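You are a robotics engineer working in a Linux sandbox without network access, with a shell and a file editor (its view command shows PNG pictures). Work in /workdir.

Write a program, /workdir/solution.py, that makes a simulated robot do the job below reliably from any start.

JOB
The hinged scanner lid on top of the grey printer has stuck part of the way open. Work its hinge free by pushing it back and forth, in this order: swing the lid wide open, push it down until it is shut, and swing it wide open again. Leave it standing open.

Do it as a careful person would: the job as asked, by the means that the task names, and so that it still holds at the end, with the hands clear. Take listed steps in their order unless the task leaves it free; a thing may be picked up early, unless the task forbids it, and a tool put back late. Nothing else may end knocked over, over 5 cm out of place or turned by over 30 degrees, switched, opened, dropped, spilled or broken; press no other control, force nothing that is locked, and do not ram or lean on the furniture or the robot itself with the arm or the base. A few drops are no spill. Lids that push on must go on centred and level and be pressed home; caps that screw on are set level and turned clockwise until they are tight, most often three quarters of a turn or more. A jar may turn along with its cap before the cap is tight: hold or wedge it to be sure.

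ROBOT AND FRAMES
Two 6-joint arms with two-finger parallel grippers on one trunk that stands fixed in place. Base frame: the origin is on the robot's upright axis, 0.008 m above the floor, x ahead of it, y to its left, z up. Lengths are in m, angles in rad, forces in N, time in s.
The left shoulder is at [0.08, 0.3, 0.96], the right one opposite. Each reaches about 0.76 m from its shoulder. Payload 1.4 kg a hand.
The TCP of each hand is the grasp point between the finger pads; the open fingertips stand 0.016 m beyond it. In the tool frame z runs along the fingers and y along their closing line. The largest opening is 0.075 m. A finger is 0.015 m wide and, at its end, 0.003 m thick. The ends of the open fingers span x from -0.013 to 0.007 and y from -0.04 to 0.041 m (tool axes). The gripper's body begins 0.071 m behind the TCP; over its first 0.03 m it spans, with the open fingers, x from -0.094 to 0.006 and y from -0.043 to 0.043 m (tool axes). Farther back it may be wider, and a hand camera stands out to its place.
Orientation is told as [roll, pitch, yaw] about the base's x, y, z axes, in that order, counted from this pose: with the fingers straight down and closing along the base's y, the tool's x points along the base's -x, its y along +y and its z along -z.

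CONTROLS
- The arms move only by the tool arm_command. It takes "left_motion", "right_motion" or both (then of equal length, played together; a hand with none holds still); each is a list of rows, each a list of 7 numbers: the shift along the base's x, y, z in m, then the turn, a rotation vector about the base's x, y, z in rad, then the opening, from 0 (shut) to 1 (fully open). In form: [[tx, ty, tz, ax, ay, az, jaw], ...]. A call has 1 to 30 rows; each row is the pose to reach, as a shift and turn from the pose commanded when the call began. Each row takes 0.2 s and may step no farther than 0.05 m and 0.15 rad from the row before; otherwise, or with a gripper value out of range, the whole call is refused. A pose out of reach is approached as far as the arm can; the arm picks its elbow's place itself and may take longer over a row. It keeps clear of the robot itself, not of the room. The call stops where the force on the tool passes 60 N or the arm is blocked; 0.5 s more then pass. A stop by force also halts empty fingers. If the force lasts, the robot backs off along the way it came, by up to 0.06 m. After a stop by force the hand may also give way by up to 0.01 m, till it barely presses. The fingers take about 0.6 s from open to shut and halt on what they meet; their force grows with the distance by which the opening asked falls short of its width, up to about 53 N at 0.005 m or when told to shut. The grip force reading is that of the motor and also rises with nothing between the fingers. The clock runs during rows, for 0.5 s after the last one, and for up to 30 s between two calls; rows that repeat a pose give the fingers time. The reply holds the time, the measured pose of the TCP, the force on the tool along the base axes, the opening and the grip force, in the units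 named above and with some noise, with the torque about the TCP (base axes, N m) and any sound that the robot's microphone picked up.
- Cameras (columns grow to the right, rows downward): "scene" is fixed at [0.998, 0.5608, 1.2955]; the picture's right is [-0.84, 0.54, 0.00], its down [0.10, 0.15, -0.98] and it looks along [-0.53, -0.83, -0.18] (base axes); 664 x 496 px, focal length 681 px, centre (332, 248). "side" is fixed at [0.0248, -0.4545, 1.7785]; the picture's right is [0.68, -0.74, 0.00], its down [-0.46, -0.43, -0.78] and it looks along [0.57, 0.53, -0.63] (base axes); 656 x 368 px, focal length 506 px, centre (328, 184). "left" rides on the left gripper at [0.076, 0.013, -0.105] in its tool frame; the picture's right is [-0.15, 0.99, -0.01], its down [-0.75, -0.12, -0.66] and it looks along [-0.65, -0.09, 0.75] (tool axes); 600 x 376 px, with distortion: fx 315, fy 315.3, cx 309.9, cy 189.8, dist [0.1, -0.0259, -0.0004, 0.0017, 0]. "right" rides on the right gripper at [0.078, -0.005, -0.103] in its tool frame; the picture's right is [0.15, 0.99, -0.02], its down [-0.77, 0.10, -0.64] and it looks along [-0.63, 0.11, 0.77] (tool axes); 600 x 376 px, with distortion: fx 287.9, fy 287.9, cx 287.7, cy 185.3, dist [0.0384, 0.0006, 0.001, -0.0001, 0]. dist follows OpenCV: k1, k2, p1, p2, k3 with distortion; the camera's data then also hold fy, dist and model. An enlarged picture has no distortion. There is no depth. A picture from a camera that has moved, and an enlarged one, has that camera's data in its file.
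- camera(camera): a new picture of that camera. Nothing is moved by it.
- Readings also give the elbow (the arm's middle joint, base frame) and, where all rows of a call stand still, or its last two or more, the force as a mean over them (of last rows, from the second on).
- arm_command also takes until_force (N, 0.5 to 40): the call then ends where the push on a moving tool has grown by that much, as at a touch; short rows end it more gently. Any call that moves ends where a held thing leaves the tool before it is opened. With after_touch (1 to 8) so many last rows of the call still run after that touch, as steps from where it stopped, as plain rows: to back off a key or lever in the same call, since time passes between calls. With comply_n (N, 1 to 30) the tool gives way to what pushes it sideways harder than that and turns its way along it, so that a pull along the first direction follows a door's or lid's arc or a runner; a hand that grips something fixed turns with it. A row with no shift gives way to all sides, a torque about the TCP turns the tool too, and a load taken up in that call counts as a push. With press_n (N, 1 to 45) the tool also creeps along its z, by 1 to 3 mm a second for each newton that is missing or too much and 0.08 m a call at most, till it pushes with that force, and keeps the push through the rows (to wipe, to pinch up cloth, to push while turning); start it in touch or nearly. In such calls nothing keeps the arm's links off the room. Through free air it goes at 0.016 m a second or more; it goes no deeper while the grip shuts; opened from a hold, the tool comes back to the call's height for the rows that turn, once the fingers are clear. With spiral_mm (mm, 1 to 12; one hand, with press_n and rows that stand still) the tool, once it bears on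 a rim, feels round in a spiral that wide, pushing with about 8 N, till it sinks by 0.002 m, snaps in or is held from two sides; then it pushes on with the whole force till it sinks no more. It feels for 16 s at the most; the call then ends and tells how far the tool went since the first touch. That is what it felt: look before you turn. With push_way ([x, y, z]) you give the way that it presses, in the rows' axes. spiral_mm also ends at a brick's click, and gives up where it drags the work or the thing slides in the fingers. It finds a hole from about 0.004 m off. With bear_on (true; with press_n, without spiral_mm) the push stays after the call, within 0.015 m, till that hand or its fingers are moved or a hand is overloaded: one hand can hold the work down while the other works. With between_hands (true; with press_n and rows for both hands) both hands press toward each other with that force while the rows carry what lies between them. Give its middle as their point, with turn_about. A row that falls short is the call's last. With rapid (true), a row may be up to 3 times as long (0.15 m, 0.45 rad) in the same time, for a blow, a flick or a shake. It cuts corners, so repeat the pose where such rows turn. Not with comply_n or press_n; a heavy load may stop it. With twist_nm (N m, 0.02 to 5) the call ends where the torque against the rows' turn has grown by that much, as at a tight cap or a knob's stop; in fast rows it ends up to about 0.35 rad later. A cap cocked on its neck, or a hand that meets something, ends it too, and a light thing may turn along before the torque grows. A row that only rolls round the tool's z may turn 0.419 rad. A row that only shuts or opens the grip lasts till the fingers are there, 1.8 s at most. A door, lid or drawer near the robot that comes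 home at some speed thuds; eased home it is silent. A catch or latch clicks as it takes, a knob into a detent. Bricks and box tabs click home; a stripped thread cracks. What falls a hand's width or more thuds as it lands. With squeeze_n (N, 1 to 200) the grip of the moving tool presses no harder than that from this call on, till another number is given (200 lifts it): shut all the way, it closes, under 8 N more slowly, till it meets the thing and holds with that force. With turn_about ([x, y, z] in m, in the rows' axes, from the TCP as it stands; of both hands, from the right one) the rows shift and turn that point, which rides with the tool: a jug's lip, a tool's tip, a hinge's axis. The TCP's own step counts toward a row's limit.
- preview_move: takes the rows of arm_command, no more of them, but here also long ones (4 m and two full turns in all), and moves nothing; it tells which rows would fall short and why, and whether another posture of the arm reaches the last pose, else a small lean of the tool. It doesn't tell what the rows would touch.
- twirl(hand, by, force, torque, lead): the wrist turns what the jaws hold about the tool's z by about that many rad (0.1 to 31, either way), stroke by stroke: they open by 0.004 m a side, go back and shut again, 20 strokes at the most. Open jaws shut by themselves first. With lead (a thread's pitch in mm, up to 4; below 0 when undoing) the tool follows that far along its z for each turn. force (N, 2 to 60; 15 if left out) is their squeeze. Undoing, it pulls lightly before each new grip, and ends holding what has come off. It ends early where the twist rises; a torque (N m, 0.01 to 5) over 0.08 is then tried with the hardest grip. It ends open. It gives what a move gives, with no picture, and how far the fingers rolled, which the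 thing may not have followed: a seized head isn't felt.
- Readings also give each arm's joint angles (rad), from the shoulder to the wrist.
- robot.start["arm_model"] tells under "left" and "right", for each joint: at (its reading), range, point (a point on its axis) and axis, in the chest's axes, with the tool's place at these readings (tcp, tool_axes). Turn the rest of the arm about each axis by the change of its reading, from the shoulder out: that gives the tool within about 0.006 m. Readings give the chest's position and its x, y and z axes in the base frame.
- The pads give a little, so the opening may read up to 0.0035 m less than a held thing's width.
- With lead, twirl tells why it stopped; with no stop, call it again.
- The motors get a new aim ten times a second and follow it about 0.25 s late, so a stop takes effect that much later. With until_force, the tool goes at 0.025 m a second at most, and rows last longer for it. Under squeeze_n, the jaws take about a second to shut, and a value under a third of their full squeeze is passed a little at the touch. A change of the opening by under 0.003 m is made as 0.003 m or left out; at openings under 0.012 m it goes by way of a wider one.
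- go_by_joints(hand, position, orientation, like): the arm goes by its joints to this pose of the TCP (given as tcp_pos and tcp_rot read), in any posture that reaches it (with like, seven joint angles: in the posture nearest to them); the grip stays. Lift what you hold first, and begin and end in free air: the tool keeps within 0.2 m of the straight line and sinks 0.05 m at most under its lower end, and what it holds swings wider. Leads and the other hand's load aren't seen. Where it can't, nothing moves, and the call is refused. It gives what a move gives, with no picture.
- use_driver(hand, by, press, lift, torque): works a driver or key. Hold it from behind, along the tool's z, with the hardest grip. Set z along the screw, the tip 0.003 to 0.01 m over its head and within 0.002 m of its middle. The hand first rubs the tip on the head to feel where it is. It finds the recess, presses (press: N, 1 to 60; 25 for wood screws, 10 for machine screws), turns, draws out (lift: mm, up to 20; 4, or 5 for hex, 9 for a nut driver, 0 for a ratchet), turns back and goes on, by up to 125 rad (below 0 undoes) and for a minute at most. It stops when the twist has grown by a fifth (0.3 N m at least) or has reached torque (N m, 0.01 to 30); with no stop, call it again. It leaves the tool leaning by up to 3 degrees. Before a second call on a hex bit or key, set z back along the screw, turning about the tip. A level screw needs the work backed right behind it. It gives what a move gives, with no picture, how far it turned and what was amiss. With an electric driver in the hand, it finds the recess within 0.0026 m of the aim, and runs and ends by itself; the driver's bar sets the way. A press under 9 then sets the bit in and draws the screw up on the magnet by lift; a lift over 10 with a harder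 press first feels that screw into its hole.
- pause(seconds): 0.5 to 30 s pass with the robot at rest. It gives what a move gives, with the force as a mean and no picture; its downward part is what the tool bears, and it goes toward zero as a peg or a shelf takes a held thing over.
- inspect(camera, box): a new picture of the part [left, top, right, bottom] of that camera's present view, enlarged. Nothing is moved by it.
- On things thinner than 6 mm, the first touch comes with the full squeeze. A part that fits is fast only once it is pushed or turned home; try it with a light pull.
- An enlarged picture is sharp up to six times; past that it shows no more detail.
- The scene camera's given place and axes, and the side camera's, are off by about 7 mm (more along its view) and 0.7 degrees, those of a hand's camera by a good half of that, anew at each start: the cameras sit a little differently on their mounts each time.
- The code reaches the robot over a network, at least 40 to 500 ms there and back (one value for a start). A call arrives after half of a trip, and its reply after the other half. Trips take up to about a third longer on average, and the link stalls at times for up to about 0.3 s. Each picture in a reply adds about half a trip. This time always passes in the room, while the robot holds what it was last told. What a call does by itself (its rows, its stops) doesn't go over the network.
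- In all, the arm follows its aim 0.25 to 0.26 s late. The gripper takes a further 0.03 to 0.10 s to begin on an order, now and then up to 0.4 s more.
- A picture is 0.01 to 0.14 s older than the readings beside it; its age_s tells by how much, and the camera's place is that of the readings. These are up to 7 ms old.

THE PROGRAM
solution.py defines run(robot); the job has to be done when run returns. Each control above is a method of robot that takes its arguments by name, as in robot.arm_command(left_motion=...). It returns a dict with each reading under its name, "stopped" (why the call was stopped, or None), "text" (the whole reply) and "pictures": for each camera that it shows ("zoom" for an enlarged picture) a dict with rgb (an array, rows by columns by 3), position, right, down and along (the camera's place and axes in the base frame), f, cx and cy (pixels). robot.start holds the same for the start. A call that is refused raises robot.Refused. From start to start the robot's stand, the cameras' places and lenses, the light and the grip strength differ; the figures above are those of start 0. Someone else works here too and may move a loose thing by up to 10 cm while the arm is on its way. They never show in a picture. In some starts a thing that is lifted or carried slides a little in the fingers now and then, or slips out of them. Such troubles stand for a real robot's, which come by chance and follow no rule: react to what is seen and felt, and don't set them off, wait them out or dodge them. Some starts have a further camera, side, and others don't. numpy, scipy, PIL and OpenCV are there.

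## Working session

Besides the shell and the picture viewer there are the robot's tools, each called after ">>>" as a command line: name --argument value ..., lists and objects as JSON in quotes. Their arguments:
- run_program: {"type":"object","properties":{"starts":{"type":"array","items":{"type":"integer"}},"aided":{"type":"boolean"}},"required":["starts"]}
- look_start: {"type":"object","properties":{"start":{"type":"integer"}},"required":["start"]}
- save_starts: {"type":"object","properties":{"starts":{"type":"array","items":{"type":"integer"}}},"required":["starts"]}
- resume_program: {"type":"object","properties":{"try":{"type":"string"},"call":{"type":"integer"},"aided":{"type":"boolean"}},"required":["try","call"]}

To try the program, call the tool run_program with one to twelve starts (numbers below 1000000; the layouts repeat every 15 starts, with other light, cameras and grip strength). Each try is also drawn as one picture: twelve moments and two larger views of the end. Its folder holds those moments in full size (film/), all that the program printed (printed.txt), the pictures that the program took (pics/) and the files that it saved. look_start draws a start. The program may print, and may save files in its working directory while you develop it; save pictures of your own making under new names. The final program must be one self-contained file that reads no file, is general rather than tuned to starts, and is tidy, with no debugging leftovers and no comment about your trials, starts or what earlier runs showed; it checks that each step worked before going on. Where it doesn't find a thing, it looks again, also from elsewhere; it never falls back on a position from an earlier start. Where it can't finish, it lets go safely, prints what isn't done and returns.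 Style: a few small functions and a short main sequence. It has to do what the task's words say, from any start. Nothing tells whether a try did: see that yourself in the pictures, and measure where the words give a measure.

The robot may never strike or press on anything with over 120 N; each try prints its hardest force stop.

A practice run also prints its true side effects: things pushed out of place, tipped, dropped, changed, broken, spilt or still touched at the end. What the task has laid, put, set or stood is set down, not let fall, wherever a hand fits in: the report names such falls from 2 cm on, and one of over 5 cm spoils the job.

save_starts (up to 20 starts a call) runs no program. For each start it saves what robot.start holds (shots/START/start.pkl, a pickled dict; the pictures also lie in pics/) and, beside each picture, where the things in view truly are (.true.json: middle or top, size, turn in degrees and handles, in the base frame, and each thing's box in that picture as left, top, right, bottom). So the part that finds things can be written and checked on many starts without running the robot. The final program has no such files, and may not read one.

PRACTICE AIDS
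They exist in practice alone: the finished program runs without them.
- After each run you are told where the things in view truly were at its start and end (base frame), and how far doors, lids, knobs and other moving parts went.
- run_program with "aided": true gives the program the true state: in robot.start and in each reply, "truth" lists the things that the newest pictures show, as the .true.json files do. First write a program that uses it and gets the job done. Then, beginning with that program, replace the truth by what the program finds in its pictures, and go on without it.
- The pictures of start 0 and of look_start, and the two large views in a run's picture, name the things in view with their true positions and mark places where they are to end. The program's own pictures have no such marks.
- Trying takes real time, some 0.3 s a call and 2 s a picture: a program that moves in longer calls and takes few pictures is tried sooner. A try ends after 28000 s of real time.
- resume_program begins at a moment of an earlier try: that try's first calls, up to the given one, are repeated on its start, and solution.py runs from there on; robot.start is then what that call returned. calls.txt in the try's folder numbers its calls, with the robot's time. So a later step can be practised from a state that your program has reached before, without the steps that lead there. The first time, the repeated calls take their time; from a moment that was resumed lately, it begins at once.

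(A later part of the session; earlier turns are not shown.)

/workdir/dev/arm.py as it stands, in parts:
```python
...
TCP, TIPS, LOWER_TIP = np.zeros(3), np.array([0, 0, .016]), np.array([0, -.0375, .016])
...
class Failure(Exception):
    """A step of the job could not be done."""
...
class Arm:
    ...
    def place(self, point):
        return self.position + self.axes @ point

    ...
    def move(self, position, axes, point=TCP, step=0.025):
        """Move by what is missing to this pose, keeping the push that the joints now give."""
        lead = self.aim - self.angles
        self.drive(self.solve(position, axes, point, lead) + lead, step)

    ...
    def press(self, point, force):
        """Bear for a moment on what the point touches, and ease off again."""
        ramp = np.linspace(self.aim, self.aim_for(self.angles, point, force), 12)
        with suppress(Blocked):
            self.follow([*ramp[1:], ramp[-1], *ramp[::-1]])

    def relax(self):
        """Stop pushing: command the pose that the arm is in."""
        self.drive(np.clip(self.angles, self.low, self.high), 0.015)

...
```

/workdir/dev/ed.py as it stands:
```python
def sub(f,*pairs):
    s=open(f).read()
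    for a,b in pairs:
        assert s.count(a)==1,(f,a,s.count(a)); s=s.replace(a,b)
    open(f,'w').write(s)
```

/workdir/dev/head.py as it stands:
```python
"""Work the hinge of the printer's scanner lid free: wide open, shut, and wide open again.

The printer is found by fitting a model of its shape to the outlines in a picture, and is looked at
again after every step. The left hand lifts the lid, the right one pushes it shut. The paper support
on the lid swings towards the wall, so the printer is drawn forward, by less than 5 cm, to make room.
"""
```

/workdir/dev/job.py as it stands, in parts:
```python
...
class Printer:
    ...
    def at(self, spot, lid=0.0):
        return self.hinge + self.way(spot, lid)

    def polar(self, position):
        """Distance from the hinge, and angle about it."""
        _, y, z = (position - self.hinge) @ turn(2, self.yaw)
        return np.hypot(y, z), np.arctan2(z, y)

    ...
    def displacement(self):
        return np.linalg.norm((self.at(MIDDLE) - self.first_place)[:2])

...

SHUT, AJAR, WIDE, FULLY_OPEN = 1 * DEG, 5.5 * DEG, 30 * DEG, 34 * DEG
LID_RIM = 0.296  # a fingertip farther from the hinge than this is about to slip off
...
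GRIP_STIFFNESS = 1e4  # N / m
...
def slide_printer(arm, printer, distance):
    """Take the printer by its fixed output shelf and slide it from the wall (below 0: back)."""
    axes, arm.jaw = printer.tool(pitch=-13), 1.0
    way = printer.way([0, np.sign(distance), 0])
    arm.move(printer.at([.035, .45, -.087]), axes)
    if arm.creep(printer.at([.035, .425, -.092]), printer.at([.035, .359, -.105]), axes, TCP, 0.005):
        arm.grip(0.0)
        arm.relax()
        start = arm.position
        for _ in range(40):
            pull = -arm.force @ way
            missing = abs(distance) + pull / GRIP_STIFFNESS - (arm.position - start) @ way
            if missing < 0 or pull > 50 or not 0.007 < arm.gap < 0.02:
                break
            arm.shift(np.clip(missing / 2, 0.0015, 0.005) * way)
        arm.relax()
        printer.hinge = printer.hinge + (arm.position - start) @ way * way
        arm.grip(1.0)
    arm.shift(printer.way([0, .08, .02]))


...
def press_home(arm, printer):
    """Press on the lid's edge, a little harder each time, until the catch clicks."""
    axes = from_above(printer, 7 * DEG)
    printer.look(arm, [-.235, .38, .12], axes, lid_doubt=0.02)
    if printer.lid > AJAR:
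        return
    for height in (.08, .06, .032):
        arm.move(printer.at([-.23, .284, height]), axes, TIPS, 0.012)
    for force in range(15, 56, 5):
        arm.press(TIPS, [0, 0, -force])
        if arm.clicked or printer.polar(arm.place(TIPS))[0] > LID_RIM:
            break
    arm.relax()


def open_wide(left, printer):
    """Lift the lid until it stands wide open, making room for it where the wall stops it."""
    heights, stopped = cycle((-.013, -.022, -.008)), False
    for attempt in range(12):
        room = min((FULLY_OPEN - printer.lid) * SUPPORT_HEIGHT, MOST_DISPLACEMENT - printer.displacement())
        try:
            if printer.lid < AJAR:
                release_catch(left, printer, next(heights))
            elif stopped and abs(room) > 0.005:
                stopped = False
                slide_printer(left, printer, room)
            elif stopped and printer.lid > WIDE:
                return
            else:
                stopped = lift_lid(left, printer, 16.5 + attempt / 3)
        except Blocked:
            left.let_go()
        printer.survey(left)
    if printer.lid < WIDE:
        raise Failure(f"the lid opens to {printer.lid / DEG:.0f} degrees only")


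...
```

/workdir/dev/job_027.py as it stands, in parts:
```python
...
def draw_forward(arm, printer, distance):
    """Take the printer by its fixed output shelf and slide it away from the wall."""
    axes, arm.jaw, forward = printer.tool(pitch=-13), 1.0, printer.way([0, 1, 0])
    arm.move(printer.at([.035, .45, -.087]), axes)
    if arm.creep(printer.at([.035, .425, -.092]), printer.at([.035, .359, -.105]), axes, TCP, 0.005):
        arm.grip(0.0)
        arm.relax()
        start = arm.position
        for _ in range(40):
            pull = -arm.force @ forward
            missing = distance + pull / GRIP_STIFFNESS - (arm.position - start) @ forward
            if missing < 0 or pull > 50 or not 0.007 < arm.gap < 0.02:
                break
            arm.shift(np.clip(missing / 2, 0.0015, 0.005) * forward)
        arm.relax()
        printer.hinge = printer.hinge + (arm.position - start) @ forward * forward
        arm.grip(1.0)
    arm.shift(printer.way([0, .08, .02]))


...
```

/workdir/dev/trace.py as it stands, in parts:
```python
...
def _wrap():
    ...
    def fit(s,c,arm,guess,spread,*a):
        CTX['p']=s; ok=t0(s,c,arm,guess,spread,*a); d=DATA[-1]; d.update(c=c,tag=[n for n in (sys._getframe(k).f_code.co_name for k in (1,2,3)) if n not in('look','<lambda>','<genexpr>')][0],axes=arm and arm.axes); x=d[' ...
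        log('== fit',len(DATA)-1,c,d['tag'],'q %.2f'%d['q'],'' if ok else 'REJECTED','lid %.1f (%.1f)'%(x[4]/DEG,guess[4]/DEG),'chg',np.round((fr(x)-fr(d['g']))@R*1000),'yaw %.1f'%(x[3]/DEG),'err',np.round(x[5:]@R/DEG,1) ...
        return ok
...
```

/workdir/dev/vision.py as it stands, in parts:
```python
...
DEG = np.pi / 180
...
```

>>> resume_program --try "033_start2010" --call 166

```text
start 2010: the program ran to its end; ended at 291 s after 36 calls; force stops 0; side effects: the hand isn't clear of printer lid; picture: runs/034_start2010/film.png
truly, at the start (base frame, m): printer scanner lid middle [0.783, -0.135, 1.017], turned to 12.0 degrees (shut 0.0, open 36.0); printer clean button middle [0.441, -0.116, 0.856], slid to -0.0 (shut 0.0, open 0.003); printer copy button middle [0.471, -0.089, 0.856], slid to -0.0 (shut 0.0, open 0.003); printer scan button middle [0.504, -0.059, 0.856], slid to -0.0 (shut 0.0, open 0.003); printer power button middle [0.538, -0.029, 0.856], slid to -0.0 (shut 0.0, open 0.003); dresser top right drawer middle [0.539, -0.124, 0.582], slid to 0.0 (shut 0.0, open 0.304); paper stack middle [0.627, -0.054, 0.737], turned -138.0 degrees; printer paper tray middle [0.634, -0.062, 0.725], slid to 0.0 (shut 0.0, open 0.17)
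truly, at the end (base frame, m): printer scanner lid middle [0.743, -0.1, 0.989], turned to -0.0 degrees (shut 0.0, open 36.0); printer clean button middle [0.408, -0.096, 0.856], slid to -0.0 (shut 0.0, open 0.003); printer copy button middle [0.437, -0.068, 0.856], slid to -0.0 (shut 0.0, open 0.003); printer scan button middle [0.47, -0.038, 0.856], slid to -0.0 (shut 0.0, open 0.003); printer power button middle [0.503, -0.007, 0.856], slid to -0.0 (shut 0.0, open 0.003); paper stack middle [0.593, -0.03, 0.737], turned -137.0 degrees; printer middle [0.702, -0.075, 0.829], turned -137.0 degrees; printer paper tray middle [0.6, -0.038, 0.725], slid to 0.0001 (shut 0.0, open 0.17); dresser top right drawer middle [0.539, -0.124, 0.582], slid to 0.0 (shut 0.0, open 0.304)
truly, parts that move: printer scanner lid turns from 0 (shut) to 36 (open) degrees: 12 at the start, -0 to 34.4 on the way, -0 at the end; printer clean button slides from 0 (shut) to 3 (open) mm: -0 at the start, -0 to -0 on the way, -0 at the end; printer copy button slides from 0 (shut) to 3 (open) mm: -0 at the start, -0 to -0 on the way, -0 at the end; printer scan button slides from 0 (shut) to 3 (open) mm: -0 at the start, -0 to -0 on the way, -0 at the end; printer power button slides from 0 (shut) to 3 (open) mm: -0 at the start, -0 to -0 on the way, -0 at the end; dresser top right drawer slides from 0 (shut) to 304 (open) mm: 0 at the start, 0 to 0 on the way, 0 at the end; printer paper tray slides from 0 (shut) to 170 (open) mm: 0 at the start, 0 to 0.1 on the way, 0.1 at the end; dresser top left drawer slides from 0 (shut) to 304 (open) mm: 0 at the start, 0 to 0 on the way, 0 at the end
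35 0 [-0.229  0.284  0.049] [-0.235  0.285  0.034] [ 4. -1. 31.] [ 0.003  0.159  0.143  0.343  0.211 -0.07 ] False
35 0.15 [-0.229  0.284  0.049] [-0.235  0.286  0.035] [-3. -1. 33.] [ 0.01   0.163  0.132  0.239  0.164 -0.053] False
45 0 BLK stopped in row 11 (right hand): the arm was blocked (hand on False
45 0.15 BLK stopped in row 11 (right hand): the arm was blocked (hand on False
50 0.15 BLK stopped in row 11 (right hand): the arm was blocked (hand on False
55 0.15 BLK stopped in row 11 (right hand): the arm was blocked (hand on True
58 0.15 BLK stopped in row 11 (right hand): the arm was blocked (hand on True
[0.161 0.23  1.595 0.831 1.421 1.288]
```

```bash
cd /workdir/dev; python3 - <<'E'
from ed import sub
sub('job.py',
 ("""    for height in (.08, .06, .032):
        arm.move(printer.at([-.23, .284, height]), axes, TIPS, 0.012)
    for force in range(15, 56, 5):
        arm.press(TIPS, [0, 0, -force])
        if arm.clicked or printer.polar(arm.place(TIPS))[0] > LID_RIM:
            break
    arm.relax()
""","""    for force in (15, 22, 30, 38, 45, 50, 55, 60):
        for height in (.08, .06, .032):
            arm.move(printer.at([-.23, .284, height]), axes, TIPS, 0.012)
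        arm.press(TIPS, [0, 0, -force])
        arm.relax()
        if arm.clicked:
            return
"""),
 ("5.5 * DEG, 30 * DEG, 34 * DEG","5.5 * DEG, 32.6 * DEG, 34 * DEG"),
 ("elif stopped and printer.lid > WIDE:","elif stopped and printer.lid > WIDE - attempt * 0.2 * DEG:"),
 ("""    if printer.lid < WIDE:
        raise Failure(f"the lid opens to {printer.lid / DEG:.0f} degrees only")""",
  """    raise Failure(f"the lid stands at {printer.lid / DEG:.0f} degrees, "
                  f"the printer {printer.displacement():.3f} m out of place")"""),
 ("""    way = printer.way([0, np.sign(distance), 0])
""","""    forward = printer.way([0, 1, 0])
    way = np.sign(distance) * forward
"""),
 ("""            pull = -arm.force @ way
            missing = abs(distance) + pull / GRIP_STIFFNESS - (arm.position - start) @ way
            if missing < 0 or pull > 50 or""","""            pull = -arm.force @ forward
            missing = abs(distance) + max(pull, 0) / GRIP_STIFFNESS - (arm.position - start) @ way
            if missing < 0 or abs(pull) > 50 or"""))
sub('trace.py',("not in('look',","not in('fit','look',"),("for k in (1,2,3)","for k in (1,2,3,4)"))
E
cd ..; cat dev/head.py dev/vision.py dev/arm.py dev/job.py dev/trace.py > solution.py; python3 -c "import solution"
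```

```text
(no output)
```

>>> run_program --starts '[2010,7025,13018]'

```text
start 2010: the program ran to its end; ended at 429 s after 290 calls; force stops 0; side effects: none; picture: runs/035_start2010/film.png
truly, at the start (base frame, m): printer scanner lid middle [0.783, -0.135, 1.017], turned to 12.0 degrees (shut 0.0, open 36.0); printer clean button middle [0.441, -0.116, 0.856], slid to -0.0 (shut 0.0, open 0.003); printer copy button middle [0.471, -0.089, 0.856], slid to -0.0 (shut 0.0, open 0.003); printer scan button middle [0.504, -0.059, 0.856], slid to -0.0 (shut 0.0, open 0.003); printer power button middle [0.538, -0.029, 0.856], slid to -0.0 (shut 0.0, open 0.003); dresser top right drawer middle [0.539, -0.124, 0.582], slid to 0.0 (shut 0.0, open 0.304); paper stack middle [0.627, -0.054, 0.737], turned -138.0 degrees; printer paper tray middle [0.634, -0.062, 0.725], slid to 0.0 (shut 0.0, open 0.17)
truly, at the end (base frame, m): printer scanner lid middle [0.772, -0.132, 1.06], turned to 33.7 degrees (shut 0.0, open 36.0); printer clean button middle [0.408, -0.091, 0.856], slid to -0.0 (shut 0.0, open 0.003); printer copy button middle [0.438, -0.064, 0.856], slid to -0.0 (shut 0.0, open 0.003); printer scan button middle [0.471, -0.034, 0.856], slid to -0.0 (shut 0.0, open 0.003); printer power button middle [0.504, -0.003, 0.856], slid to -0.0 (shut 0.0, open 0.003); dresser top right drawer middle [0.539, -0.124, 0.582], slid to 0.0 (shut 0.0, open 0.304); paper stack middle [0.594, -0.028, 0.737], turned -138.0 degrees; printer paper tray middle [0.601, -0.036, 0.725], slid to 0.0001 (shut 0.0, open 0.17)
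truly, parts that move: printer scanner lid turns from 0 (shut) to 36 (open) degrees: 12 at the start, -0 to 34.9 on the way, 33.7 at the end; printer clean button slides from 0 (shut) to 3 (open) mm: -0 at the start, -0 to -0 on the way, -0 at the end; printer copy button slides from 0 (shut) to 3 (open) mm: -0 at the start, -0 to -0 on the way, -0 at the end; printer scan button slides from 0 (shut) to 3 (open) mm: -0 at the start, -0 to -0 on the way, -0 at the end; printer power button slides from 0 (shut) to 3 (open) mm: -0 at the start, -0 to -0 on the way, -0 at the end; dresser top right drawer slides from 0 (shut) to 304 (open) mm: 0 at the start, 0 to 0 on the way, 0 at the end; printer paper tray slides from 0 (shut) to 170 (open) mm: 0 at the start, 0 to 0.1 on the way, 0.1 at the end; dresser top left drawer slides from 0 (shut) to 304 (open) mm: 0 at the start, 0 to 0 on the way, 0 at the end

start 7025: the program ran to its end; ended at 398 s after 254 calls; force stops 0; side effects: none; picture: runs/035_start7025/film.png
truly, at the start (base frame, m): printer scanner lid middle [0.792, -0.183, 1.032], turned to 13.3 degrees (shut 0.0, open 36.0); printer clean button middle [0.448, -0.177, 0.868], slid to -0.0 (shut 0.0, open 0.003); printer copy button middle [0.477, -0.149, 0.868], slid to -0.0 (shut 0.0, open 0.003); printer scan button middle [0.509, -0.118, 0.868], slid to -0.0 (shut 0.0, open 0.003); dresser top right drawer middle [0.546, -0.181, 0.594], slid to 0.0 (shut 0.0, open 0.304); paper stack middle [0.632, -0.108, 0.749], turned -136.0 degrees; printer paper tray middle [0.64, -0.116, 0.737], slid to 0.0 (shut 0.0, open 0.17); shredder mode dial middle [0.536, 0.287, 0.465], turned to 0.0 degrees (shut 0.0, open 120.0)
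truly, at the end (base frame, m): printer scanner lid middle [0.78, -0.179, 1.074], turned to 34.7 degrees (shut 0.0, open 36.0); printer clean button middle [0.413, -0.153, 0.868], slid to -0.0 (shut 0.0, open 0.003); printer copy button middle [0.441, -0.125, 0.868], slid to -0.0 (shut 0.0, open 0.003); printer scan button middle [0.473, -0.093, 0.868], slid to -0.0 (shut 0.0, open 0.003); printer power button middle [0.505, -0.061, 0.868], slid to -0.0 (shut 0.0, open 0.003); paper stack middle [0.596, -0.082, 0.749], turned -135.0 degrees; printer paper tray middle [0.603, -0.089, 0.737], slid to 0.0001 (shut 0.0, open 0.17); dresser top right drawer middle [0.546, -0.181, 0.594], slid to 0.0 (shut 0.0, open 0.304)
truly, parts that move: printer scanner lid turns from 0 (shut) to 36 (open) degrees: 13.3 at the start, -0 to 35.4 on the way, 34.7 at the end; printer clean button slides from 0 (shut) to 3 (open) mm: -0 at the start, -0 to -0 on the way, -0 at the end; printer copy button slides from 0 (shut) to 3 (open) mm: -0 at the start, -0 to -0 on the way, -0 at the end; printer scan button slides from 0 (shut) to 3 (open) mm: -0 at the start, -0 to -0 on the way, -0 at the end; dresser top right drawer slides from 0 (shut) to 304 (open) mm: 0 at the start, 0 to 0 on the way, 0 at the end; printer paper tray slides from 0 (shut) to 170 (open) mm: 0 at the start, 0 to 0.1 on the way, 0.1 at the end; shredder mode dial turns from 0 (shut) to 120 (open) degrees: 0 at the start, 0 to 0 on the way, 0 at the end; printer power button slides from 0 (shut) to 3 (open) mm: -0 at the start, -0 to -0 on the way, -0 at the end

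start 13018: the program ran to its end; ended at 443 s after 264 calls; force stops 0; side effects: none; picture: runs/035_start13018/film.png
truly, at the start (base frame, m): printer scanner lid middle [0.768, -0.027, 1.017], turned to 10.8 degrees (shut 0.0, open 36.0); printer clean button middle [0.43, -0.076, 0.858], slid to -0.0 (shut 0.0, open 0.003); printer copy button middle [0.454, -0.044, 0.858], slid to -0.0 (shut 0.0, open 0.003); printer power button middle [0.508, 0.028, 0.858], slid to -0.0 (shut 0.0, open 0.003); paper stack middle [0.601, 0.021, 0.739], turned -127.0 degrees; printer paper tray middle [0.609, 0.014, 0.727], slid to 0.0 (shut 0.0, open 0.17); dresser top right drawer middle [0.528, -0.065, 0.584], slid to 0.0 (shut 0.0, open 0.304); shredder mode dial middle [0.444, 0.396, 0.455], turned to 0.0 degrees (shut 0.0, open 120.0)
truly, at the end (base frame, m): printer scanner lid middle [0.76, -0.025, 1.065], turned to 35.2 degrees (shut 0.0, open 36.0); printer clean button middle [0.393, -0.061, 0.858], slid to -0.0 (shut 0.0, open 0.003); printer copy button middle [0.416, -0.028, 0.858], slid to -0.0 (shut 0.0, open 0.003); printer power button middle [0.468, 0.045, 0.858], slid to -0.0 (shut 0.0, open 0.003); dresser top right drawer middle [0.528, -0.065, 0.584], slid to 0.0 (shut 0.0, open 0.304); paper stack middle [0.559, 0.042, 0.739], turned -125.0 degrees; printer paper tray middle [0.568, 0.036, 0.727], slid to 0.0026 (shut 0.0, open 0.17)
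truly, parts that move: printer scanner lid turns from 0 (shut) to 36 (open) degrees: 10.8 at the start, 0 to 35.2 on the way, 35.2 at the end; printer clean button slides from 0 (shut) to 3 (open) mm: -0 at the start, -0 to -0 on the way, -0 at the end; printer copy button slides from 0 (shut) to 3 (open) mm: -0 at the start, -0 to -0 on the way, -0 at the end; printer power button slides from 0 (shut) to 3 (open) mm: -0 at the start, -0 to -0 on the way, -0 at the end; printer paper tray slides from 0 (shut) to 170 (open) mm: 0 at the start, 0 to 2.6 on the way, 2.6 at the end; dresser top right drawer slides from 0 (shut) to 304 (open) mm: 0 at the start, 0 to 0 on the way, 0 at the end; shredder mode dial turns from 0 (shut) to 120 (open) degrees: 0 at the start, 0 to 0 on the way, 0 at the end; dresser top left drawer slides from 0 (shut) to 304 (open) mm: 0 at the start, 0 to 0 on the way, 0 at the end
```

```bash
cd /workdir && ls && wc -l dev/head.py dev/vision.py dev/arm.py dev/job.py && cat dev/head.py dev/arm.py dev/job.py
```

```text
dev
pics
runs
shots
solution.py
start0
    6 dev/head.py
  218 dev/vision.py
  142 dev/arm.py
  251 dev/job.py
  617 total
"""Work the hinge of the printer's scanner lid free: wide open, shut, and wide open again.

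The printer is found by fitting a model of its shape to the outlines in a picture, and is looked at
again after every step. The left hand lifts the lid, the right one pushes it shut. The paper support
on the lid swings towards the wall, so the printer is drawn forward, by less than 5 cm, to make room.
"""


# ---------------------------------------------------------------- the arms

TCP, TIPS, LOWER_TIP = np.zeros(3), np.array([0, 0, .016]), np.array([0, -.0375, .016])
JOINTS = [0, 1, 3, 4, 5, 6]  # those of the seven readings that belong to a joint
JOINT_MARGIN = 0.12
JOINT_STIFFNESS = np.array([80, 80, 80, 10, 10, 10])  # N m / rad


class Failure(Exception):
    """A step of the job could not be done."""


class Blocked(Failure):
    """The robot has stopped a move."""


class Arm:
    """One arm. Its joints are soft, so their commanded angles are kept apart from the read ones."""

    def __init__(self, robot, side):
        self.robot, self.side, self.jaw, self.clicked = robot, side, 1.0, False
        self.model = {k: np.array(v, float) for k, v in robot.start["arm_model"][side].items()}
        self.low, self.high = (self.model["range"][JOINTS] + [JOINT_MARGIN, -JOINT_MARGIN]).T
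        self.read(robot.start)
        self.aim = self.home = self.angles

    def read(self, reply):
        self.chest, self.chest_axes = np.array(reply["chest position"]), np.array(reply["chest axes"])
        self.angles = np.array(reply[self.side + "_joint angles"])[JOINTS]
        self.position, self.axes = self.forward(self.angles)
        self.force = np.array(reply[self.side + "_force"])
        self.gap = reply[self.side + "_finger_gap"]
        self.clicked |= "click" in reply.get("heard", "")

    def forward(self, angles, point=TCP):
        """Place of a point of the tool, and the tool's axes, at these joint angles."""
        axes, shift = self.chest_axes.T, self.chest
        for i, angle in zip(JOINTS, angles):
            joint = shift + axes @ self.model["point"][i]
            axes = axes @ cv2.Rodrigues(self.model["axis"][i] * (angle - self.model["at"][i]))[0]
            shift = joint - axes @ self.model["point"][i]
        tool = axes @ self.model["tool_axes"].T
        return shift + axes @ self.model["tcp"] + tool @ point, tool

    def place(self, point):
        return self.position + self.axes @ point

    def solve(self, position, axes, point=TCP, lead=0.0):
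        """Joint angles that put a point of the tool there; the orientation gives way first."""
        def misfit(angles):
            place, tool = self.forward(angles, point)
            return np.r_[40 * (place - position), (tool - axes).ravel()]

        low, high = self.low - np.minimum(lead, 0), self.high - np.maximum(lead, 0)
        result = least_squares(misfit, np.clip(self.angles, low, high), bounds=(low, high), xtol=1e-5)
        if np.linalg.norm(result.fun[:3]) / 40 > 0.01:
            raise Failure("the printer is out of reach")
        return result.x

    def follow(self, aims):
        """Command one set of joint angles after the other."""
        p0, r0 = self.forward(self.aim)
        rows = [np.r_[p - p0, Rotation.from_matrix(r @ r0.T).as_rotvec(), self.jaw].tolist()
                for p, r in map(self.forward, aims)]
        reply = self.robot.arm_command(**{self.side + "_motion": rows})
        self.read(reply)
        self.aim = aims[-1]
        if reply["stopped"]:
            self.aim = self.angles  # a stop leaves the commanded pose unknown, so set it anew
            position, orientation, like = (reply[f"{self.side}_{k}"] for k in ("tcp_pos", "tcp_rot", "joint angles"))
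            self.read(self.robot.go_by_joints(hand=self.side, position=position, orientation=orientation, like=like))
            raise Blocked(reply["stopped"])

    def drive(self, aim, step=0.03, hold=1):
        """Take the commanded joint angles straight to aim."""
        way = np.linalg.norm(self.forward(aim)[0] - self.forward(self.aim)[0])
        count = int(max(way / step, np.abs(aim - self.aim).sum() / 0.14)) + 1
        aims = [*np.linspace(self.aim, aim, count + 1)[1:], *[aim] * hold]
        for first in range(0, len(aims), 30):
            self.follow(aims[first:first + 30])

    def move(self, position, axes, point=TCP, step=0.025):
        """Move by what is missing to this pose, keeping the push that the joints now give."""
        lead = self.aim - self.angles
        self.drive(self.solve(position, axes, point, lead) + lead, step)

    def shift(self, offset):
        """Move the commanded pose by that much."""
        position, axes = self.forward(self.aim)
        self.drive(self.solve(position + offset, axes), 0.015)

    def creep(self, start, end, axes, point, step):
        """Take a point of the tool along a line in short steps. Tell whether it got to the end."""
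        way = unit(end - start)
        self.move(start, axes, point)
        for _ in range(60):
            before = self.place(point)
            missing = (end - before) @ way
            if missing < 0.002:
                return True
            self.move(end - max(missing - step, 0) * way, axes, point)
            if self.force @ way < -10 and (self.place(point) - before) @ way < step / 2:
                break
        return False

    def aim_for(self, angles, point, force):
        """What to command so that the arm, held at these angles, gives this force at that point."""
        place = self.forward(angles, point)[0]
        levers = np.array([self.forward(angles + d, point)[0] - place for d in 1e-4 * np.eye(6)]) / 1e-4
        return np.clip(angles + levers @ force / JOINT_STIFFNESS, self.low, self.high)

    def press(self, point, force):
        """Bear for a moment on what the point touches, and ease off again."""
        ramp = np.linspace(self.aim, self.aim_for(self.angles, point, force), 12)
        with suppress(Blocked):
            self.follow([*ramp[1:], ramp[-1], *ramp[::-1]])

    def relax(self):
        """Stop pushing: command the pose that the arm is in."""
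        self.drive(np.clip(self.angles, self.low, self.high), 0.015)

    def grip(self, jaw):
        self.jaw = jaw
        self.drive(self.aim, hold=5)

    def let_go(self):
        """Open the hand and draw it back, unless the arm is at home."""
        if not np.allclose(self.aim, self.home):
            self.relax()
            self.grip(1.0)
            self.shift(-0.1 * self.axes[:, 2])

    def hulls(self):
        """Corner points of convex shapes around the gripper's body and fingers."""
        hulls = [list(product((-.095, .008), (-.05, .05), (-.1, -.068)))]
        for s in (-1, 1):
            pad = s * (self.gap / 2 - .004)
            hulls.append([*product((-.008, .006), (pad, pad + s * .012), [.019]),
                          *product((-.095, .008), (pad, pad + s * .032), [-.068])])
        return [np.array(hull) @ self.axes.T + self.position for hull in hulls]


# ---------------------------------------------------------------- keeping track of the printer

SEARCH_SPACE = [.85, -.15, .96, .8, .2], [.1, .15, .02, .25, .08]  # middle and spread of the search
MIDDLE = [0, .2, 0]


class Printer:
    """Where the printer stands and how far its lid is open, as last seen."""

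    def __init__(self, robot):
        self.robot, self.camera_errors = robot, {}
        self.hinge = self.yaw = self.lid = self.first_place = None

    def way(self, vector, lid=0.0):
        return turn(2, self.yaw) @ turn(0, lid) @ vector

    def at(self, spot, lid=0.0):
        return self.hinge + self.way(spot, lid)

    def polar(self, position):
        """Distance from the hinge, and angle about it."""
        _, y, z = (position - self.hinge) @ turn(2, self.yaw)
        return np.hypot(y, z), np.arctan2(z, y)

    def tool(self, pitch, yaw=0):
        """Axes of a hand that points at the printer's front, one finger above the other."""
        return turn(2, self.yaw + yaw * DEG) @ turn(0, (90 - pitch) * DEG)

    def displacement(self):
        return np.linalg.norm((self.at(MIDDLE) - self.first_place)[:2])

    def fit(self, camera, arm, guess, spread, camera_doubt=0.015):
        """Take a picture and fit the printer's shape to it. Tell whether that worked."""
        picture = self.robot.camera(camera=camera)["pictures"][camera]
        view = View(picture, arm.hulls(), arm.position) if arm else View(picture, [], picture["position"])
        if arm and camera not in self.camera_errors:
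            camera_doubt = 0.05
        error = self.camera_errors.get(camera, np.zeros(3))
        state, agreement = view.locate(np.r_[guess, error], np.r_[spread, [camera_doubt] * 3])
        if agreement < (0.6 if self.hinge is None else 0.5):
            return False
        self.hinge, (self.yaw, self.lid), error = np.split(state, [3, 5])
        self.camera_errors.setdefault(camera, error)
        return True

    def look(self, arm, spot, axes, yaw_doubt=0.012, lid_doubt=0.01, camera_doubt=0.015):
        """Renew all this with the hand's camera, from that spot or else from others near it."""
        for aside, wider in (([0, 0, 0], 1), ([0, .03, .02], 2.5), ([0, .06, .05], 5)):
            arm.move(self.at(np.add(spot, aside)), axes)
            spread = [*[wider * 0.012] * 3, wider * yaw_doubt, lid_doubt]
            if self.fit(arm.side, arm, np.r_[self.hinge, self.yaw, self.lid], spread, camera_doubt):
                return
        raise Failure("the hand's camera cannot make out the printer")

    def survey(self, arm):
        """Look at the whole printer, always in one posture, in which the camera's error stays the same."""
        arm.jaw = 0.0
        self.look(arm, [.21, .56, .06], self.tool(pitch=0, yaw=18),
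                  yaw_doubt=0.03, lid_doubt=0.07, camera_doubt=0.002)

    def find(self, arm):
        """Search the space ahead of the robot with the fixed cameras, then with the hand's."""
        fixed = [name for name in ("scene", "side") if name in self.robot.start["pictures"]]
        found = any(self.fit(camera, None, *SEARCH_SPACE) for camera in fixed)
        arm.jaw = 0.0
        arm.shift([0, 0, .07])
        for yaw in (55, 90, 70):
            if not found:
                arm.move(arm.position + [0, 0, .04], turn(2, yaw * DEG) @ turn(0, 90 * DEG))
                found = self.fit(arm.side, arm, *SEARCH_SPACE)
        if not found:
            raise Failure("no camera shows the printer")
        self.camera_errors.clear()
        self.survey(arm)
        self.first_place = self.at(MIDDLE)


# ---------------------------------------------------------------- the steps

SHUT, AJAR, WIDE, FULLY_OPEN = 1 * DEG, 5.5 * DEG, 32.6 * DEG, 34 * DEG
LID_RIM = 0.296  # a fingertip farther from the hinge than this is about to slip off
SUPPORT_HEIGHT = 0.21  # the paper support on the lid swings towards the wall by this much per rad
MOST_DISPLACEMENT = 0.044
GRIP_STIFFNESS = 1e4  # N / m


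def swing(arm, printer, point, axes_at, goal, most):
    """Push the lid round towards that angle, with no more than that force.

    Tell whether it went as far as it would go before the fingers slid out of place."""
    force, in_place = 3.0, True
    sense = np.sign(goal - printer.lid)
    with suppress(Blocked):
        while force <= most:
            before = arm.place(point)
            radius, angle = printer.polar(before)
            in_place = 0.25 < radius < LID_RIM
            if not in_place or sense * (angle - goal) > 0:
                break
            way = printer.way([0, 0, sense], angle)
            ahead = arm.solve(before + 0.005 * way, axes_at(angle), point)
            arm.drive(arm.aim_for(ahead, point, force * unit(way + [0, 0, sense])), 0.01)
            progress = (arm.place(point) - before) @ way
            if progress < 0.003:
                force += 1.5
            elif progress > 0.012:
                force -= 0.75
    arm.relax()
    return in_place


def lift_lid(arm, printer, most):
    """Put the lower finger under the lid's edge and push it up. Tell whether it came to a stop."""
    def under_lid(radius):
        return turn(0, printer.lid) @ [0, radius, -.016]

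    axes, arm.jaw = printer.tool(pitch=-6, yaw=-22), 1.0
    printer.look(arm, under_lid(.38) + [0, .015, .04], axes)
    stopped = False
    if arm.creep(printer.at(under_lid(.345)), printer.at(under_lid(.268)), axes, LOWER_TIP, 0.005):
        stopped = swing(arm, printer, LOWER_TIP, lambda angle: axes, 38 * DEG, most)
        printer.lid = printer.polar(arm.place(LOWER_TIP))[1]
        arm.move(arm.place(LOWER_TIP) + printer.way([0, .01, -.012]), axes, LOWER_TIP)
    arm.shift(printer.way([0, .09, .012]))
    return stopped


def slide_printer(arm, printer, distance):
    """Take the printer by its fixed output shelf and slide it from the wall (below 0: back)."""
    axes, arm.jaw = printer.tool(pitch=-13), 1.0
    forward = printer.way([0, 1, 0])
    way = np.sign(distance) * forward
    arm.move(printer.at([.035, .45, -.087]), axes)
    if arm.creep(printer.at([.035, .425, -.092]), printer.at([.035, .359, -.105]), axes, TCP, 0.005):
        arm.grip(0.0)
        arm.relax()
        start = arm.position
        for _ in range(40):
            pull = -arm.force @ forward
            missing = abs(distance) + max(pull, 0) / GRIP_STIFFNESS - (arm.position - start) @ way
            if missing < 0 or abs(pull) > 50 or not 0.007 < arm.gap < 0.02:
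                break
            arm.shift(np.clip(missing / 2, 0.0015, 0.005) * way)
        arm.relax()
        printer.hinge = printer.hinge + (arm.position - start) @ way * way
        arm.grip(1.0)
    arm.shift(printer.way([0, .08, .02]))


def release_catch(arm, printer, height):
    """Set the shut fingertips into the groove under the lid's edge and spread them."""
    axes, arm.jaw = printer.tool(pitch=0), 0.0
    printer.look(arm, [.1, .39, height], axes)
    if not arm.creep(printer.at([.1, .335, height]), printer.at([.1, .275, height]), axes, TIPS, 0.0025):
        arm.drive(arm.aim_for(arm.angles, TIPS, printer.way([0, -5, 0])))
        for jaw in (0.15, 0.3, 0.5, 0.75, 1.0):
            arm.grip(jaw)
        arm.relax()
        arm.grip(0.8)
        printer.lid = 8 * DEG
    arm.shift(printer.way([0, .08, 0]))


def from_above(printer, angle):
    """Axes of the hand that pushes on the lid's top, with its fingertips at that angle about the hinge."""
    return printer.tool(pitch=-68 + 0.85 * angle / DEG, yaw=75)


def lower_lid(arm, printer):
    """Set the shut fingers on the lid from the side and push it down onto its catch."""
    printer.look(arm, [-.36, .42, .14], from_above(printer, 20 * DEG))
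    for spot in ([-.36, .275, .075], [-.235, .275, .075], [-.235, .275, .055]):
        arm.move(printer.at(spot, printer.lid), from_above(printer, printer.lid + 8 * DEG), TIPS)
    swing(arm, printer, TIPS, lambda angle: from_above(printer, angle), 5 * DEG, 9)
    printer.lid = printer.polar(arm.place(TIPS))[1] - 7.5 * DEG
    arm.move(printer.at([-.235, .28, .08], printer.lid), from_above(printer, 7 * DEG), TIPS)


def press_home(arm, printer):
    """Press on the lid's edge, a little harder each time, until the catch clicks."""
    axes = from_above(printer, 7 * DEG)
    printer.look(arm, [-.235, .38, .12], axes, lid_doubt=0.02)
    if printer.lid > AJAR:
        return
    for force in (15, 22, 30, 38, 45, 50, 55, 60):
        for height in (.08, .06, .032):
            arm.move(printer.at([-.23, .284, height]), axes, TIPS, 0.012)
        arm.press(TIPS, [0, 0, -force])
        arm.relax()
        if arm.clicked:
            return


def open_wide(left, printer):
    """Lift the lid until it stands wide open, making room for it where the wall stops it."""
    heights, stopped = cycle((-.013, -.022, -.008)), False
    for attempt in range(12):
        room = min((FULLY_OPEN - printer.lid) * SUPPORT_HEIGHT, MOST_DISPLACEMENT - printer.displacement())
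        try:
            if printer.lid < AJAR:
                release_catch(left, printer, next(heights))
            elif stopped and abs(room) > 0.005:
                stopped = False
                slide_printer(left, printer, room)
            elif stopped and printer.lid > WIDE - attempt * 0.2 * DEG:
                return
            else:
                stopped = lift_lid(left, printer, 16.5 + attempt / 3)
        except Blocked:
            left.let_go()
        printer.survey(left)
    raise Failure(f"the lid stands at {printer.lid / DEG:.0f} degrees, "
                  f"the printer {printer.displacement():.3f} m out of place")


def shut(left, right, printer):
    """Push the lid down with the right hand until the left hand's camera shows it shut."""
    for _ in range(3):
        right.jaw, right.clicked = 0.0, False
        right.shift([-.05, 0, .15])
        raised = right.aim
        if printer.lid > AJAR:
            lower_lid(right, printer)
        press_home(right, printer)
        right.shift(printer.way([-.06, 0, .06]))
        right.jaw = 1.0
        right.drive(raised)
        right.drive(right.home)
        printer.survey(left)
        if printer.lid < SHUT:
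            return
    raise Failure("the lid's catch does not take")


def run(robot):
    left, right, printer = Arm(robot, "left"), Arm(robot, "right"), Printer(robot)
    to_do = ["swing the lid wide open", "push it shut", "swing it wide open again"]
    try:
        printer.find(left)
        open_wide(left, printer)
        to_do.pop(0)
        shut(left, right, printer)
        to_do.pop(0)
        open_wide(left, printer)
    except (Failure, robot.Refused) as reason:
        print(f"Not done: {', '.join(to_do)} ({reason})")
        for arm in (left, right):
            with suppress(Failure, robot.Refused):
                arm.let_go()
```

```bash
cd /workdir && cat dev/vision.py; python3 dev/ls3.py 035
```

```text
from collections import namedtuple
from contextlib import suppress
from itertools import cycle, product

import cv2
import numpy as np
from scipy.ndimage import map_coordinates
from scipy.optimize import least_squares
from scipy.spatial import cKDTree
from scipy.spatial.transform import Rotation

DEG = np.pi / 180

# ---------------------------------------------------------------- the printer's shape
# Printer frame: origin in the middle of the hinge, x along the hinge (to the left as
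# seen from the front), y towards the front, z up. The lid's frame turns about x.

Block = namedtuple("Block", "low high tilt light on_lid")
BLOCKS = {
    "lid": Block((-.277, .005, -.004), (.277, .305, .0355), 0, True, True),
    "paper support": Block((-.104, .062, .027), (.225, .075, .215), 14.2, True, True),
    "scanner bed": Block((-.271, -.013, -.0145), (.271, .296, -.010), 0, False, False),
    "scanner frame": Block((-.276, -.020, -.042), (.276, .298, -.0145), 0, True, False),
    "left column": Block((.087, -.020, -.241), (.275, .303, -.042), 0, True, False),
    "right column": Block((-.275, -.020, -.241), (-.185, .284, -.042), 0, True, False),
    "bay": Block((-.185, .000, -.241), (.087, .255, -.042), 0, False, False),
    "output shelf": Block((-.030, .265, -.112), (.220, .389, -.107), 5.2, False, False),
    "control panel": Block((-.255, .285, -.090), (-.076, .393, -.078), -48, True, False),
    "screen": Block((-.187, .308, -.064), (-.103, .357, -.062), -48, False, False),
    "paper tray": Block((-.178, .255, -.231), (.074, .443, -.218), 0, True, False),
}


def turn(axis, angle):
    """Rotation matrix about x, y or z (0, 1, 2); one for each angle, if there are several."""
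    return Rotation.from_rotvec(np.multiply.outer(angle, np.eye(3)[axis])).as_matrix()


def unit(vectors):
    return vectors / (np.linalg.norm(vectors, axis=-1, keepdims=True) + 1e-12)


def block_frame(block, lid):
    """Middle, axes and half size of a block in the printer frame."""
    swing = turn(0, lid * block.on_lid)
    low, high = np.array(block.low), np.array(block.high)
    return swing @ (low + high) / 2, swing @ turn(0, block.tilt * DEG), (high - low) / 2


def edge_samples(spacing=0.012):
    """Points along all edges of the shut printer: places, directions, on the lid or not."""
    samples = []
    for block in BLOCKS.values():
        middle, axes, half = block_frame(block, 0.0)
        for axis, a, b in product(range(3), (-1, 1), (-1, 1)):
            count = int(2 * half[axis] / spacing)
            for i in range(count):
                corner = np.roll([(2 * i + 1) / count - 1, a, b], axis)
                samples.append((middle + axes @ (corner * half), axes[:, axis], block.on_lid))
    return [np.array(column) for column in zip(*samples)]


def cast(eye, rays, lid):
    """For each ray: how far the printer is, and whether it is light grey there."""
    nearest, light = np.full(len(rays), np.inf), np.zeros(len(rays), bool)
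    for block in BLOCKS.values():
        middle, axes, half = block_frame(block, lid)
        start, way = (eye - middle) @ axes, rays @ axes + 1e-12
        a, b = (-half - start) / way, (half - start) / way
        enter, leave = np.minimum(a, b).max(1), np.maximum(a, b).min(1)
        hit = (enter > 0) & (enter < leave) & (enter < nearest)
        from_below = a[hit, 2] == enter[hit]
        nearest[hit], light[hit] = enter[hit], block.light & ~from_below
    return nearest, light


# ---------------------------------------------------------------- finding it in a picture
# A state is: hinge x, y, z, yaw, lid angle, and the camera's error as a rotation vector.

EDGES = edge_samples()
DIRECTIONS = 24  # outlines are sorted into so many directions
SHORTEST = 12  # pixels; the search ignores shorter pieces of outline


class View:
    """One picture, reduced to the outlines of its light grey regions.

    What lies behind the hidden shapes is left out. The camera's error turns about the pivot."""

    def __init__(self, picture, hidden, pivot):
        self.eye, self.pivot = np.array(picture["position"]), np.array(pivot)
        self.axes = np.column_stack([picture[k] for k in ("right", "down", "along")])
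        self.focal = np.array([picture["f"], picture.get("fy", picture["f"])])
        self.centre = np.array([picture["cx"], picture["cy"]])
        white = picture["rgb"].min(axis=2).astype(np.float32)
        if "dist" in picture:
            lens = np.vstack([np.column_stack([np.diag(self.focal), self.centre]), [0, 0, 1]])
            maps = cv2.initUndistortRectifyMap(lens, np.array(picture["dist"], float), None, lens,
                                               white.shape[::-1], cv2.CV_32FC1)
            white = cv2.remap(white, *maps, cv2.INTER_LINEAR, borderValue=-255)
        free = (white >= 0).astype(np.uint8)
        for points in hidden:
            if ((points - self.eye) @ self.axes[:, 2]).min() > 0.01:
                cv2.fillConvexPoly(free, cv2.convexHull(self.pixels(points).astype(np.int32)), 0)
        self.free = cv2.erode(free, np.ones((9, 9)), borderValue=0) > 0
        self.find_outlines(np.maximum(white, 0))

    def find_outlines(self, white):
        """Find the outlines' points and normals, and for each direction the distance to them."""
        white = cv2.GaussianBlur(white, (0, 0), 1.0)
        slope = np.dstack([cv2.Sobel(white, cv2.CV_32F, *d) for d in ((1, 0), (0, 1))]) / 8
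        relative = (400 * slope / np.sqrt(white + 20)[..., None]).astype(np.int16)
        found = cv2.Canny(relative[..., 0].copy(), relative[..., 1].copy(), 120, 240, L2gradient=True)
        rows, columns = np.nonzero((found > 0) & self.free)
        spots, self.normals = np.column_stack([columns, rows]), unit(slope[rows, columns])
        strength = np.linalg.norm(slope, axis=2)
        a, b, c = (map_coordinates(strength, (spots + k * self.normals).T[::-1], order=1) for k in (-1, 0, 1))
        offset = np.clip(0.5 * (c - a) / np.maximum(2 * b - a - c, 1e-3), -1, 1)
        self.spots = spots + offset[:, None] * self.normals
        self.tree = cKDTree(np.hstack([self.spots, 8 * self.normals]))
        self.distance = np.empty((DIRECTIONS, *white.shape), np.float32)
        for k in range(DIRECTIONS):
            angle = 2 * np.pi * k / DIRECTIONS
            alike = self.normals @ [np.cos(angle), np.sin(angle)] > np.cos(16 * DEG)
            marks = np.zeros(white.shape, np.uint8)
            marks[rows[alike], columns[alike]] = 1
            pieces = cv2.connectedComponents(marks)[1]
            blank = 1 - marks * (np.bincount(pieces.ravel())[pieces] >= SHORTEST)
            self.distance[k] = np.where(self.free, cv2.distanceTransform(blank, cv2.DIST_L2, 3), 1e3)

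    def pixels(self, points):
        local = (points - self.eye) @ self.axes
        return self.centre + self.focal * local[..., :2] / np.maximum(local[..., 2:], 1e-3)

    def cells(self, pixels):
        cell = np.clip(np.rint(pixels), 0, np.array(self.free.shape[::-1]) - 1).astype(int)
        return cell[..., 1], cell[..., 0]

    def project(self, states, outline):
        """Pixels of the outline, and its normals towards the light side, for many states."""
        places, ways, on_lid = outline
        points, on_lid = np.vstack([places, places + 0.002 * ways]), np.tile(on_lid, 2)
        error = Rotation.from_rotvec(states[:, 5:]).as_matrix()
        points = np.where(on_lid[:, None], points @ turn(0, -states[:, 4]), points)
        points = (points @ turn(2, -states[:, 3]) + states[:, None, :3] - self.pivot) @ error + self.pivot
        here, ahead = np.split(self.pixels(points), 2, axis=1)
        return here, unit(ahead - here)[..., ::-1] * [-1, 1]

    def outline(self, state):
        """The edge samples that part light grey from anything else, as seen from here."""
        places, ways, on_lid = EDGES
        eye = Rotation.from_rotvec(state[5:]).apply(self.eye - self.pivot) + self.pivot
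        eye = (eye - state[:3]) @ turn(2, state[3])
        at, along = (np.where(on_lid[:, None], a @ turn(0, -state[4]), a) for a in (places, ways))
        rays, depth = unit(at - eye), np.linalg.norm(at - eye, axis=1)
        aside = unit(np.cross(rays, along)) * 0.3 / self.focal[0]
        (far_a, light_a), (far_b, light_b) = (cast(eye, rays + s * aside, state[4]) for s in (1, -1))
        in_sight = np.maximum(far_a, far_b) > depth - 0.006
        keep = in_sight & (light_a != light_b) & (np.abs((rays * along).sum(axis=1)) < 0.95)
        return places[keep], np.where(light_a[:, None], ways, -ways)[keep], on_lid[keep]

    def match(self, states, outline, tolerance):
        """For each state, how many of the samples lie on a like outline in the picture."""
        scores = []
        for some in np.array_split(states, 1 + len(states) // 500):
            pixels, normals = self.project(some, outline)
            k = np.rint(np.arctan2(normals[..., 1], normals[..., 0]) * DIRECTIONS / (2 * np.pi))
            miss = self.distance[(k.astype(int) % DIRECTIONS, *self.cells(pixels))]
            scores.append(np.maximum(1 - miss / tolerance, 0).sum(axis=1))
        return np.concatenate(scores)

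    def refine(self, state, guess, spread):
        """Pull the model's outline onto the nearest outlines in the picture."""
        for reach in (14, 12, 10, 8, 6, 4, 3, 2.5):
            outline = self.outline(state)
            pixels, normals = (a[0] for a in self.project(state[None], outline))
            miss, index = self.tree.query(np.hstack([pixels, 8 * normals]))
            near = (miss < reach) & self.free[self.cells(pixels)]
            paired, index = [a[near] for a in outline], index[near]

            def misfit(change):
                moved = self.project((guess + change * spread)[None], paired)[0][0]
                across = ((moved - self.spots[index]) * normals[near]).sum(axis=1)
                return np.r_[across / (1 + (4 * across / reach) ** 2) ** 0.35 / 2, change]

            state = guess + spread * least_squares(misfit, (state - guess) / spread, method="lm", max_nfev=60).x
            state[4] = max(state[4], 0)
        return state

    def agreement(self, state):
        """Share of the printer's outline in view that the picture confirms."""
        pixels, normals = (a[0] for a in self.project(state[None], self.outline(state)))
        seen = self.free[self.cells(pixels)]
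        miss, index = self.tree.query(np.hstack([pixels, 8 * normals]))
        return len(set(index[seen & (miss < 2.2)])) / (seen.sum() + 15)

    def search(self, guess, spread, random, tries=6000):
        """A few likely states near the guess, bred from random ones."""
        states = guess + spread * random.normal(size=(tries, 8))
        outline = [a[::2] for a in self.outline((guess + states[0]) / 2)]
        for tolerance in (26, 19, 14, 11, 9, 7, 6):
            states = np.clip(states, guess - 2.5 * spread, guess + 2.5 * spread)
            unlikely = 0.3 * (((states - guess) / spread) ** 2).sum(axis=1)
            best = states[np.argsort(unlikely - self.match(states, outline, tolerance))[:tries // 40]]
            a, b, c = best[random.integers(len(best), size=(3, tries // 2))]
            states = np.vstack([best, a + 0.5 * (b - c)])
        return best[:3]

    def locate(self, guess, spread):
        """The state near the guess that explains the picture best, and its agreement."""
        random = np.random.default_rng(0)
        fits = [self.refine(guess, guess, spread)]
        for _ in range(8):
            fits += [self.refine(state, guess, spread) for state in self.search(guess, spread, random)]
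            fits = [max(fits, key=self.agreement)]
            if self.agreement(fits[0]) > 0.78:
                break
        return fits[0], self.agreement(fits[0])
13018 q0.70 [10.6|] lift(14.2 r269) [21.1|0] draw(33) [20.7|46] lift(12.8 r292) [34.4|48] down press(22 r286) [0.0|44] rel(298) [8.0|46] lift(14.2 r288) [34.4|48] 
2010 q0.80 [12.0|] lift(12.8 r272) [21.3|1] draw(23) [21.1|45] lift(12 r276) [34.4|46] down BLK BLK press(55 r282) [0.0|43] rel(286) [12.3|43] lift(12.8 r273) [33.2|43] 
7025 q0.73 [13.2|] BLK lift(13.5 r269) [21.1|1] draw(25) [20.9|47] BLK lift(13.5 r272) [35.0|47] down press(22 r287) [0.0|46] rel(297) [10.8|45] lift(14.2 r273) [34.2|46] 
```

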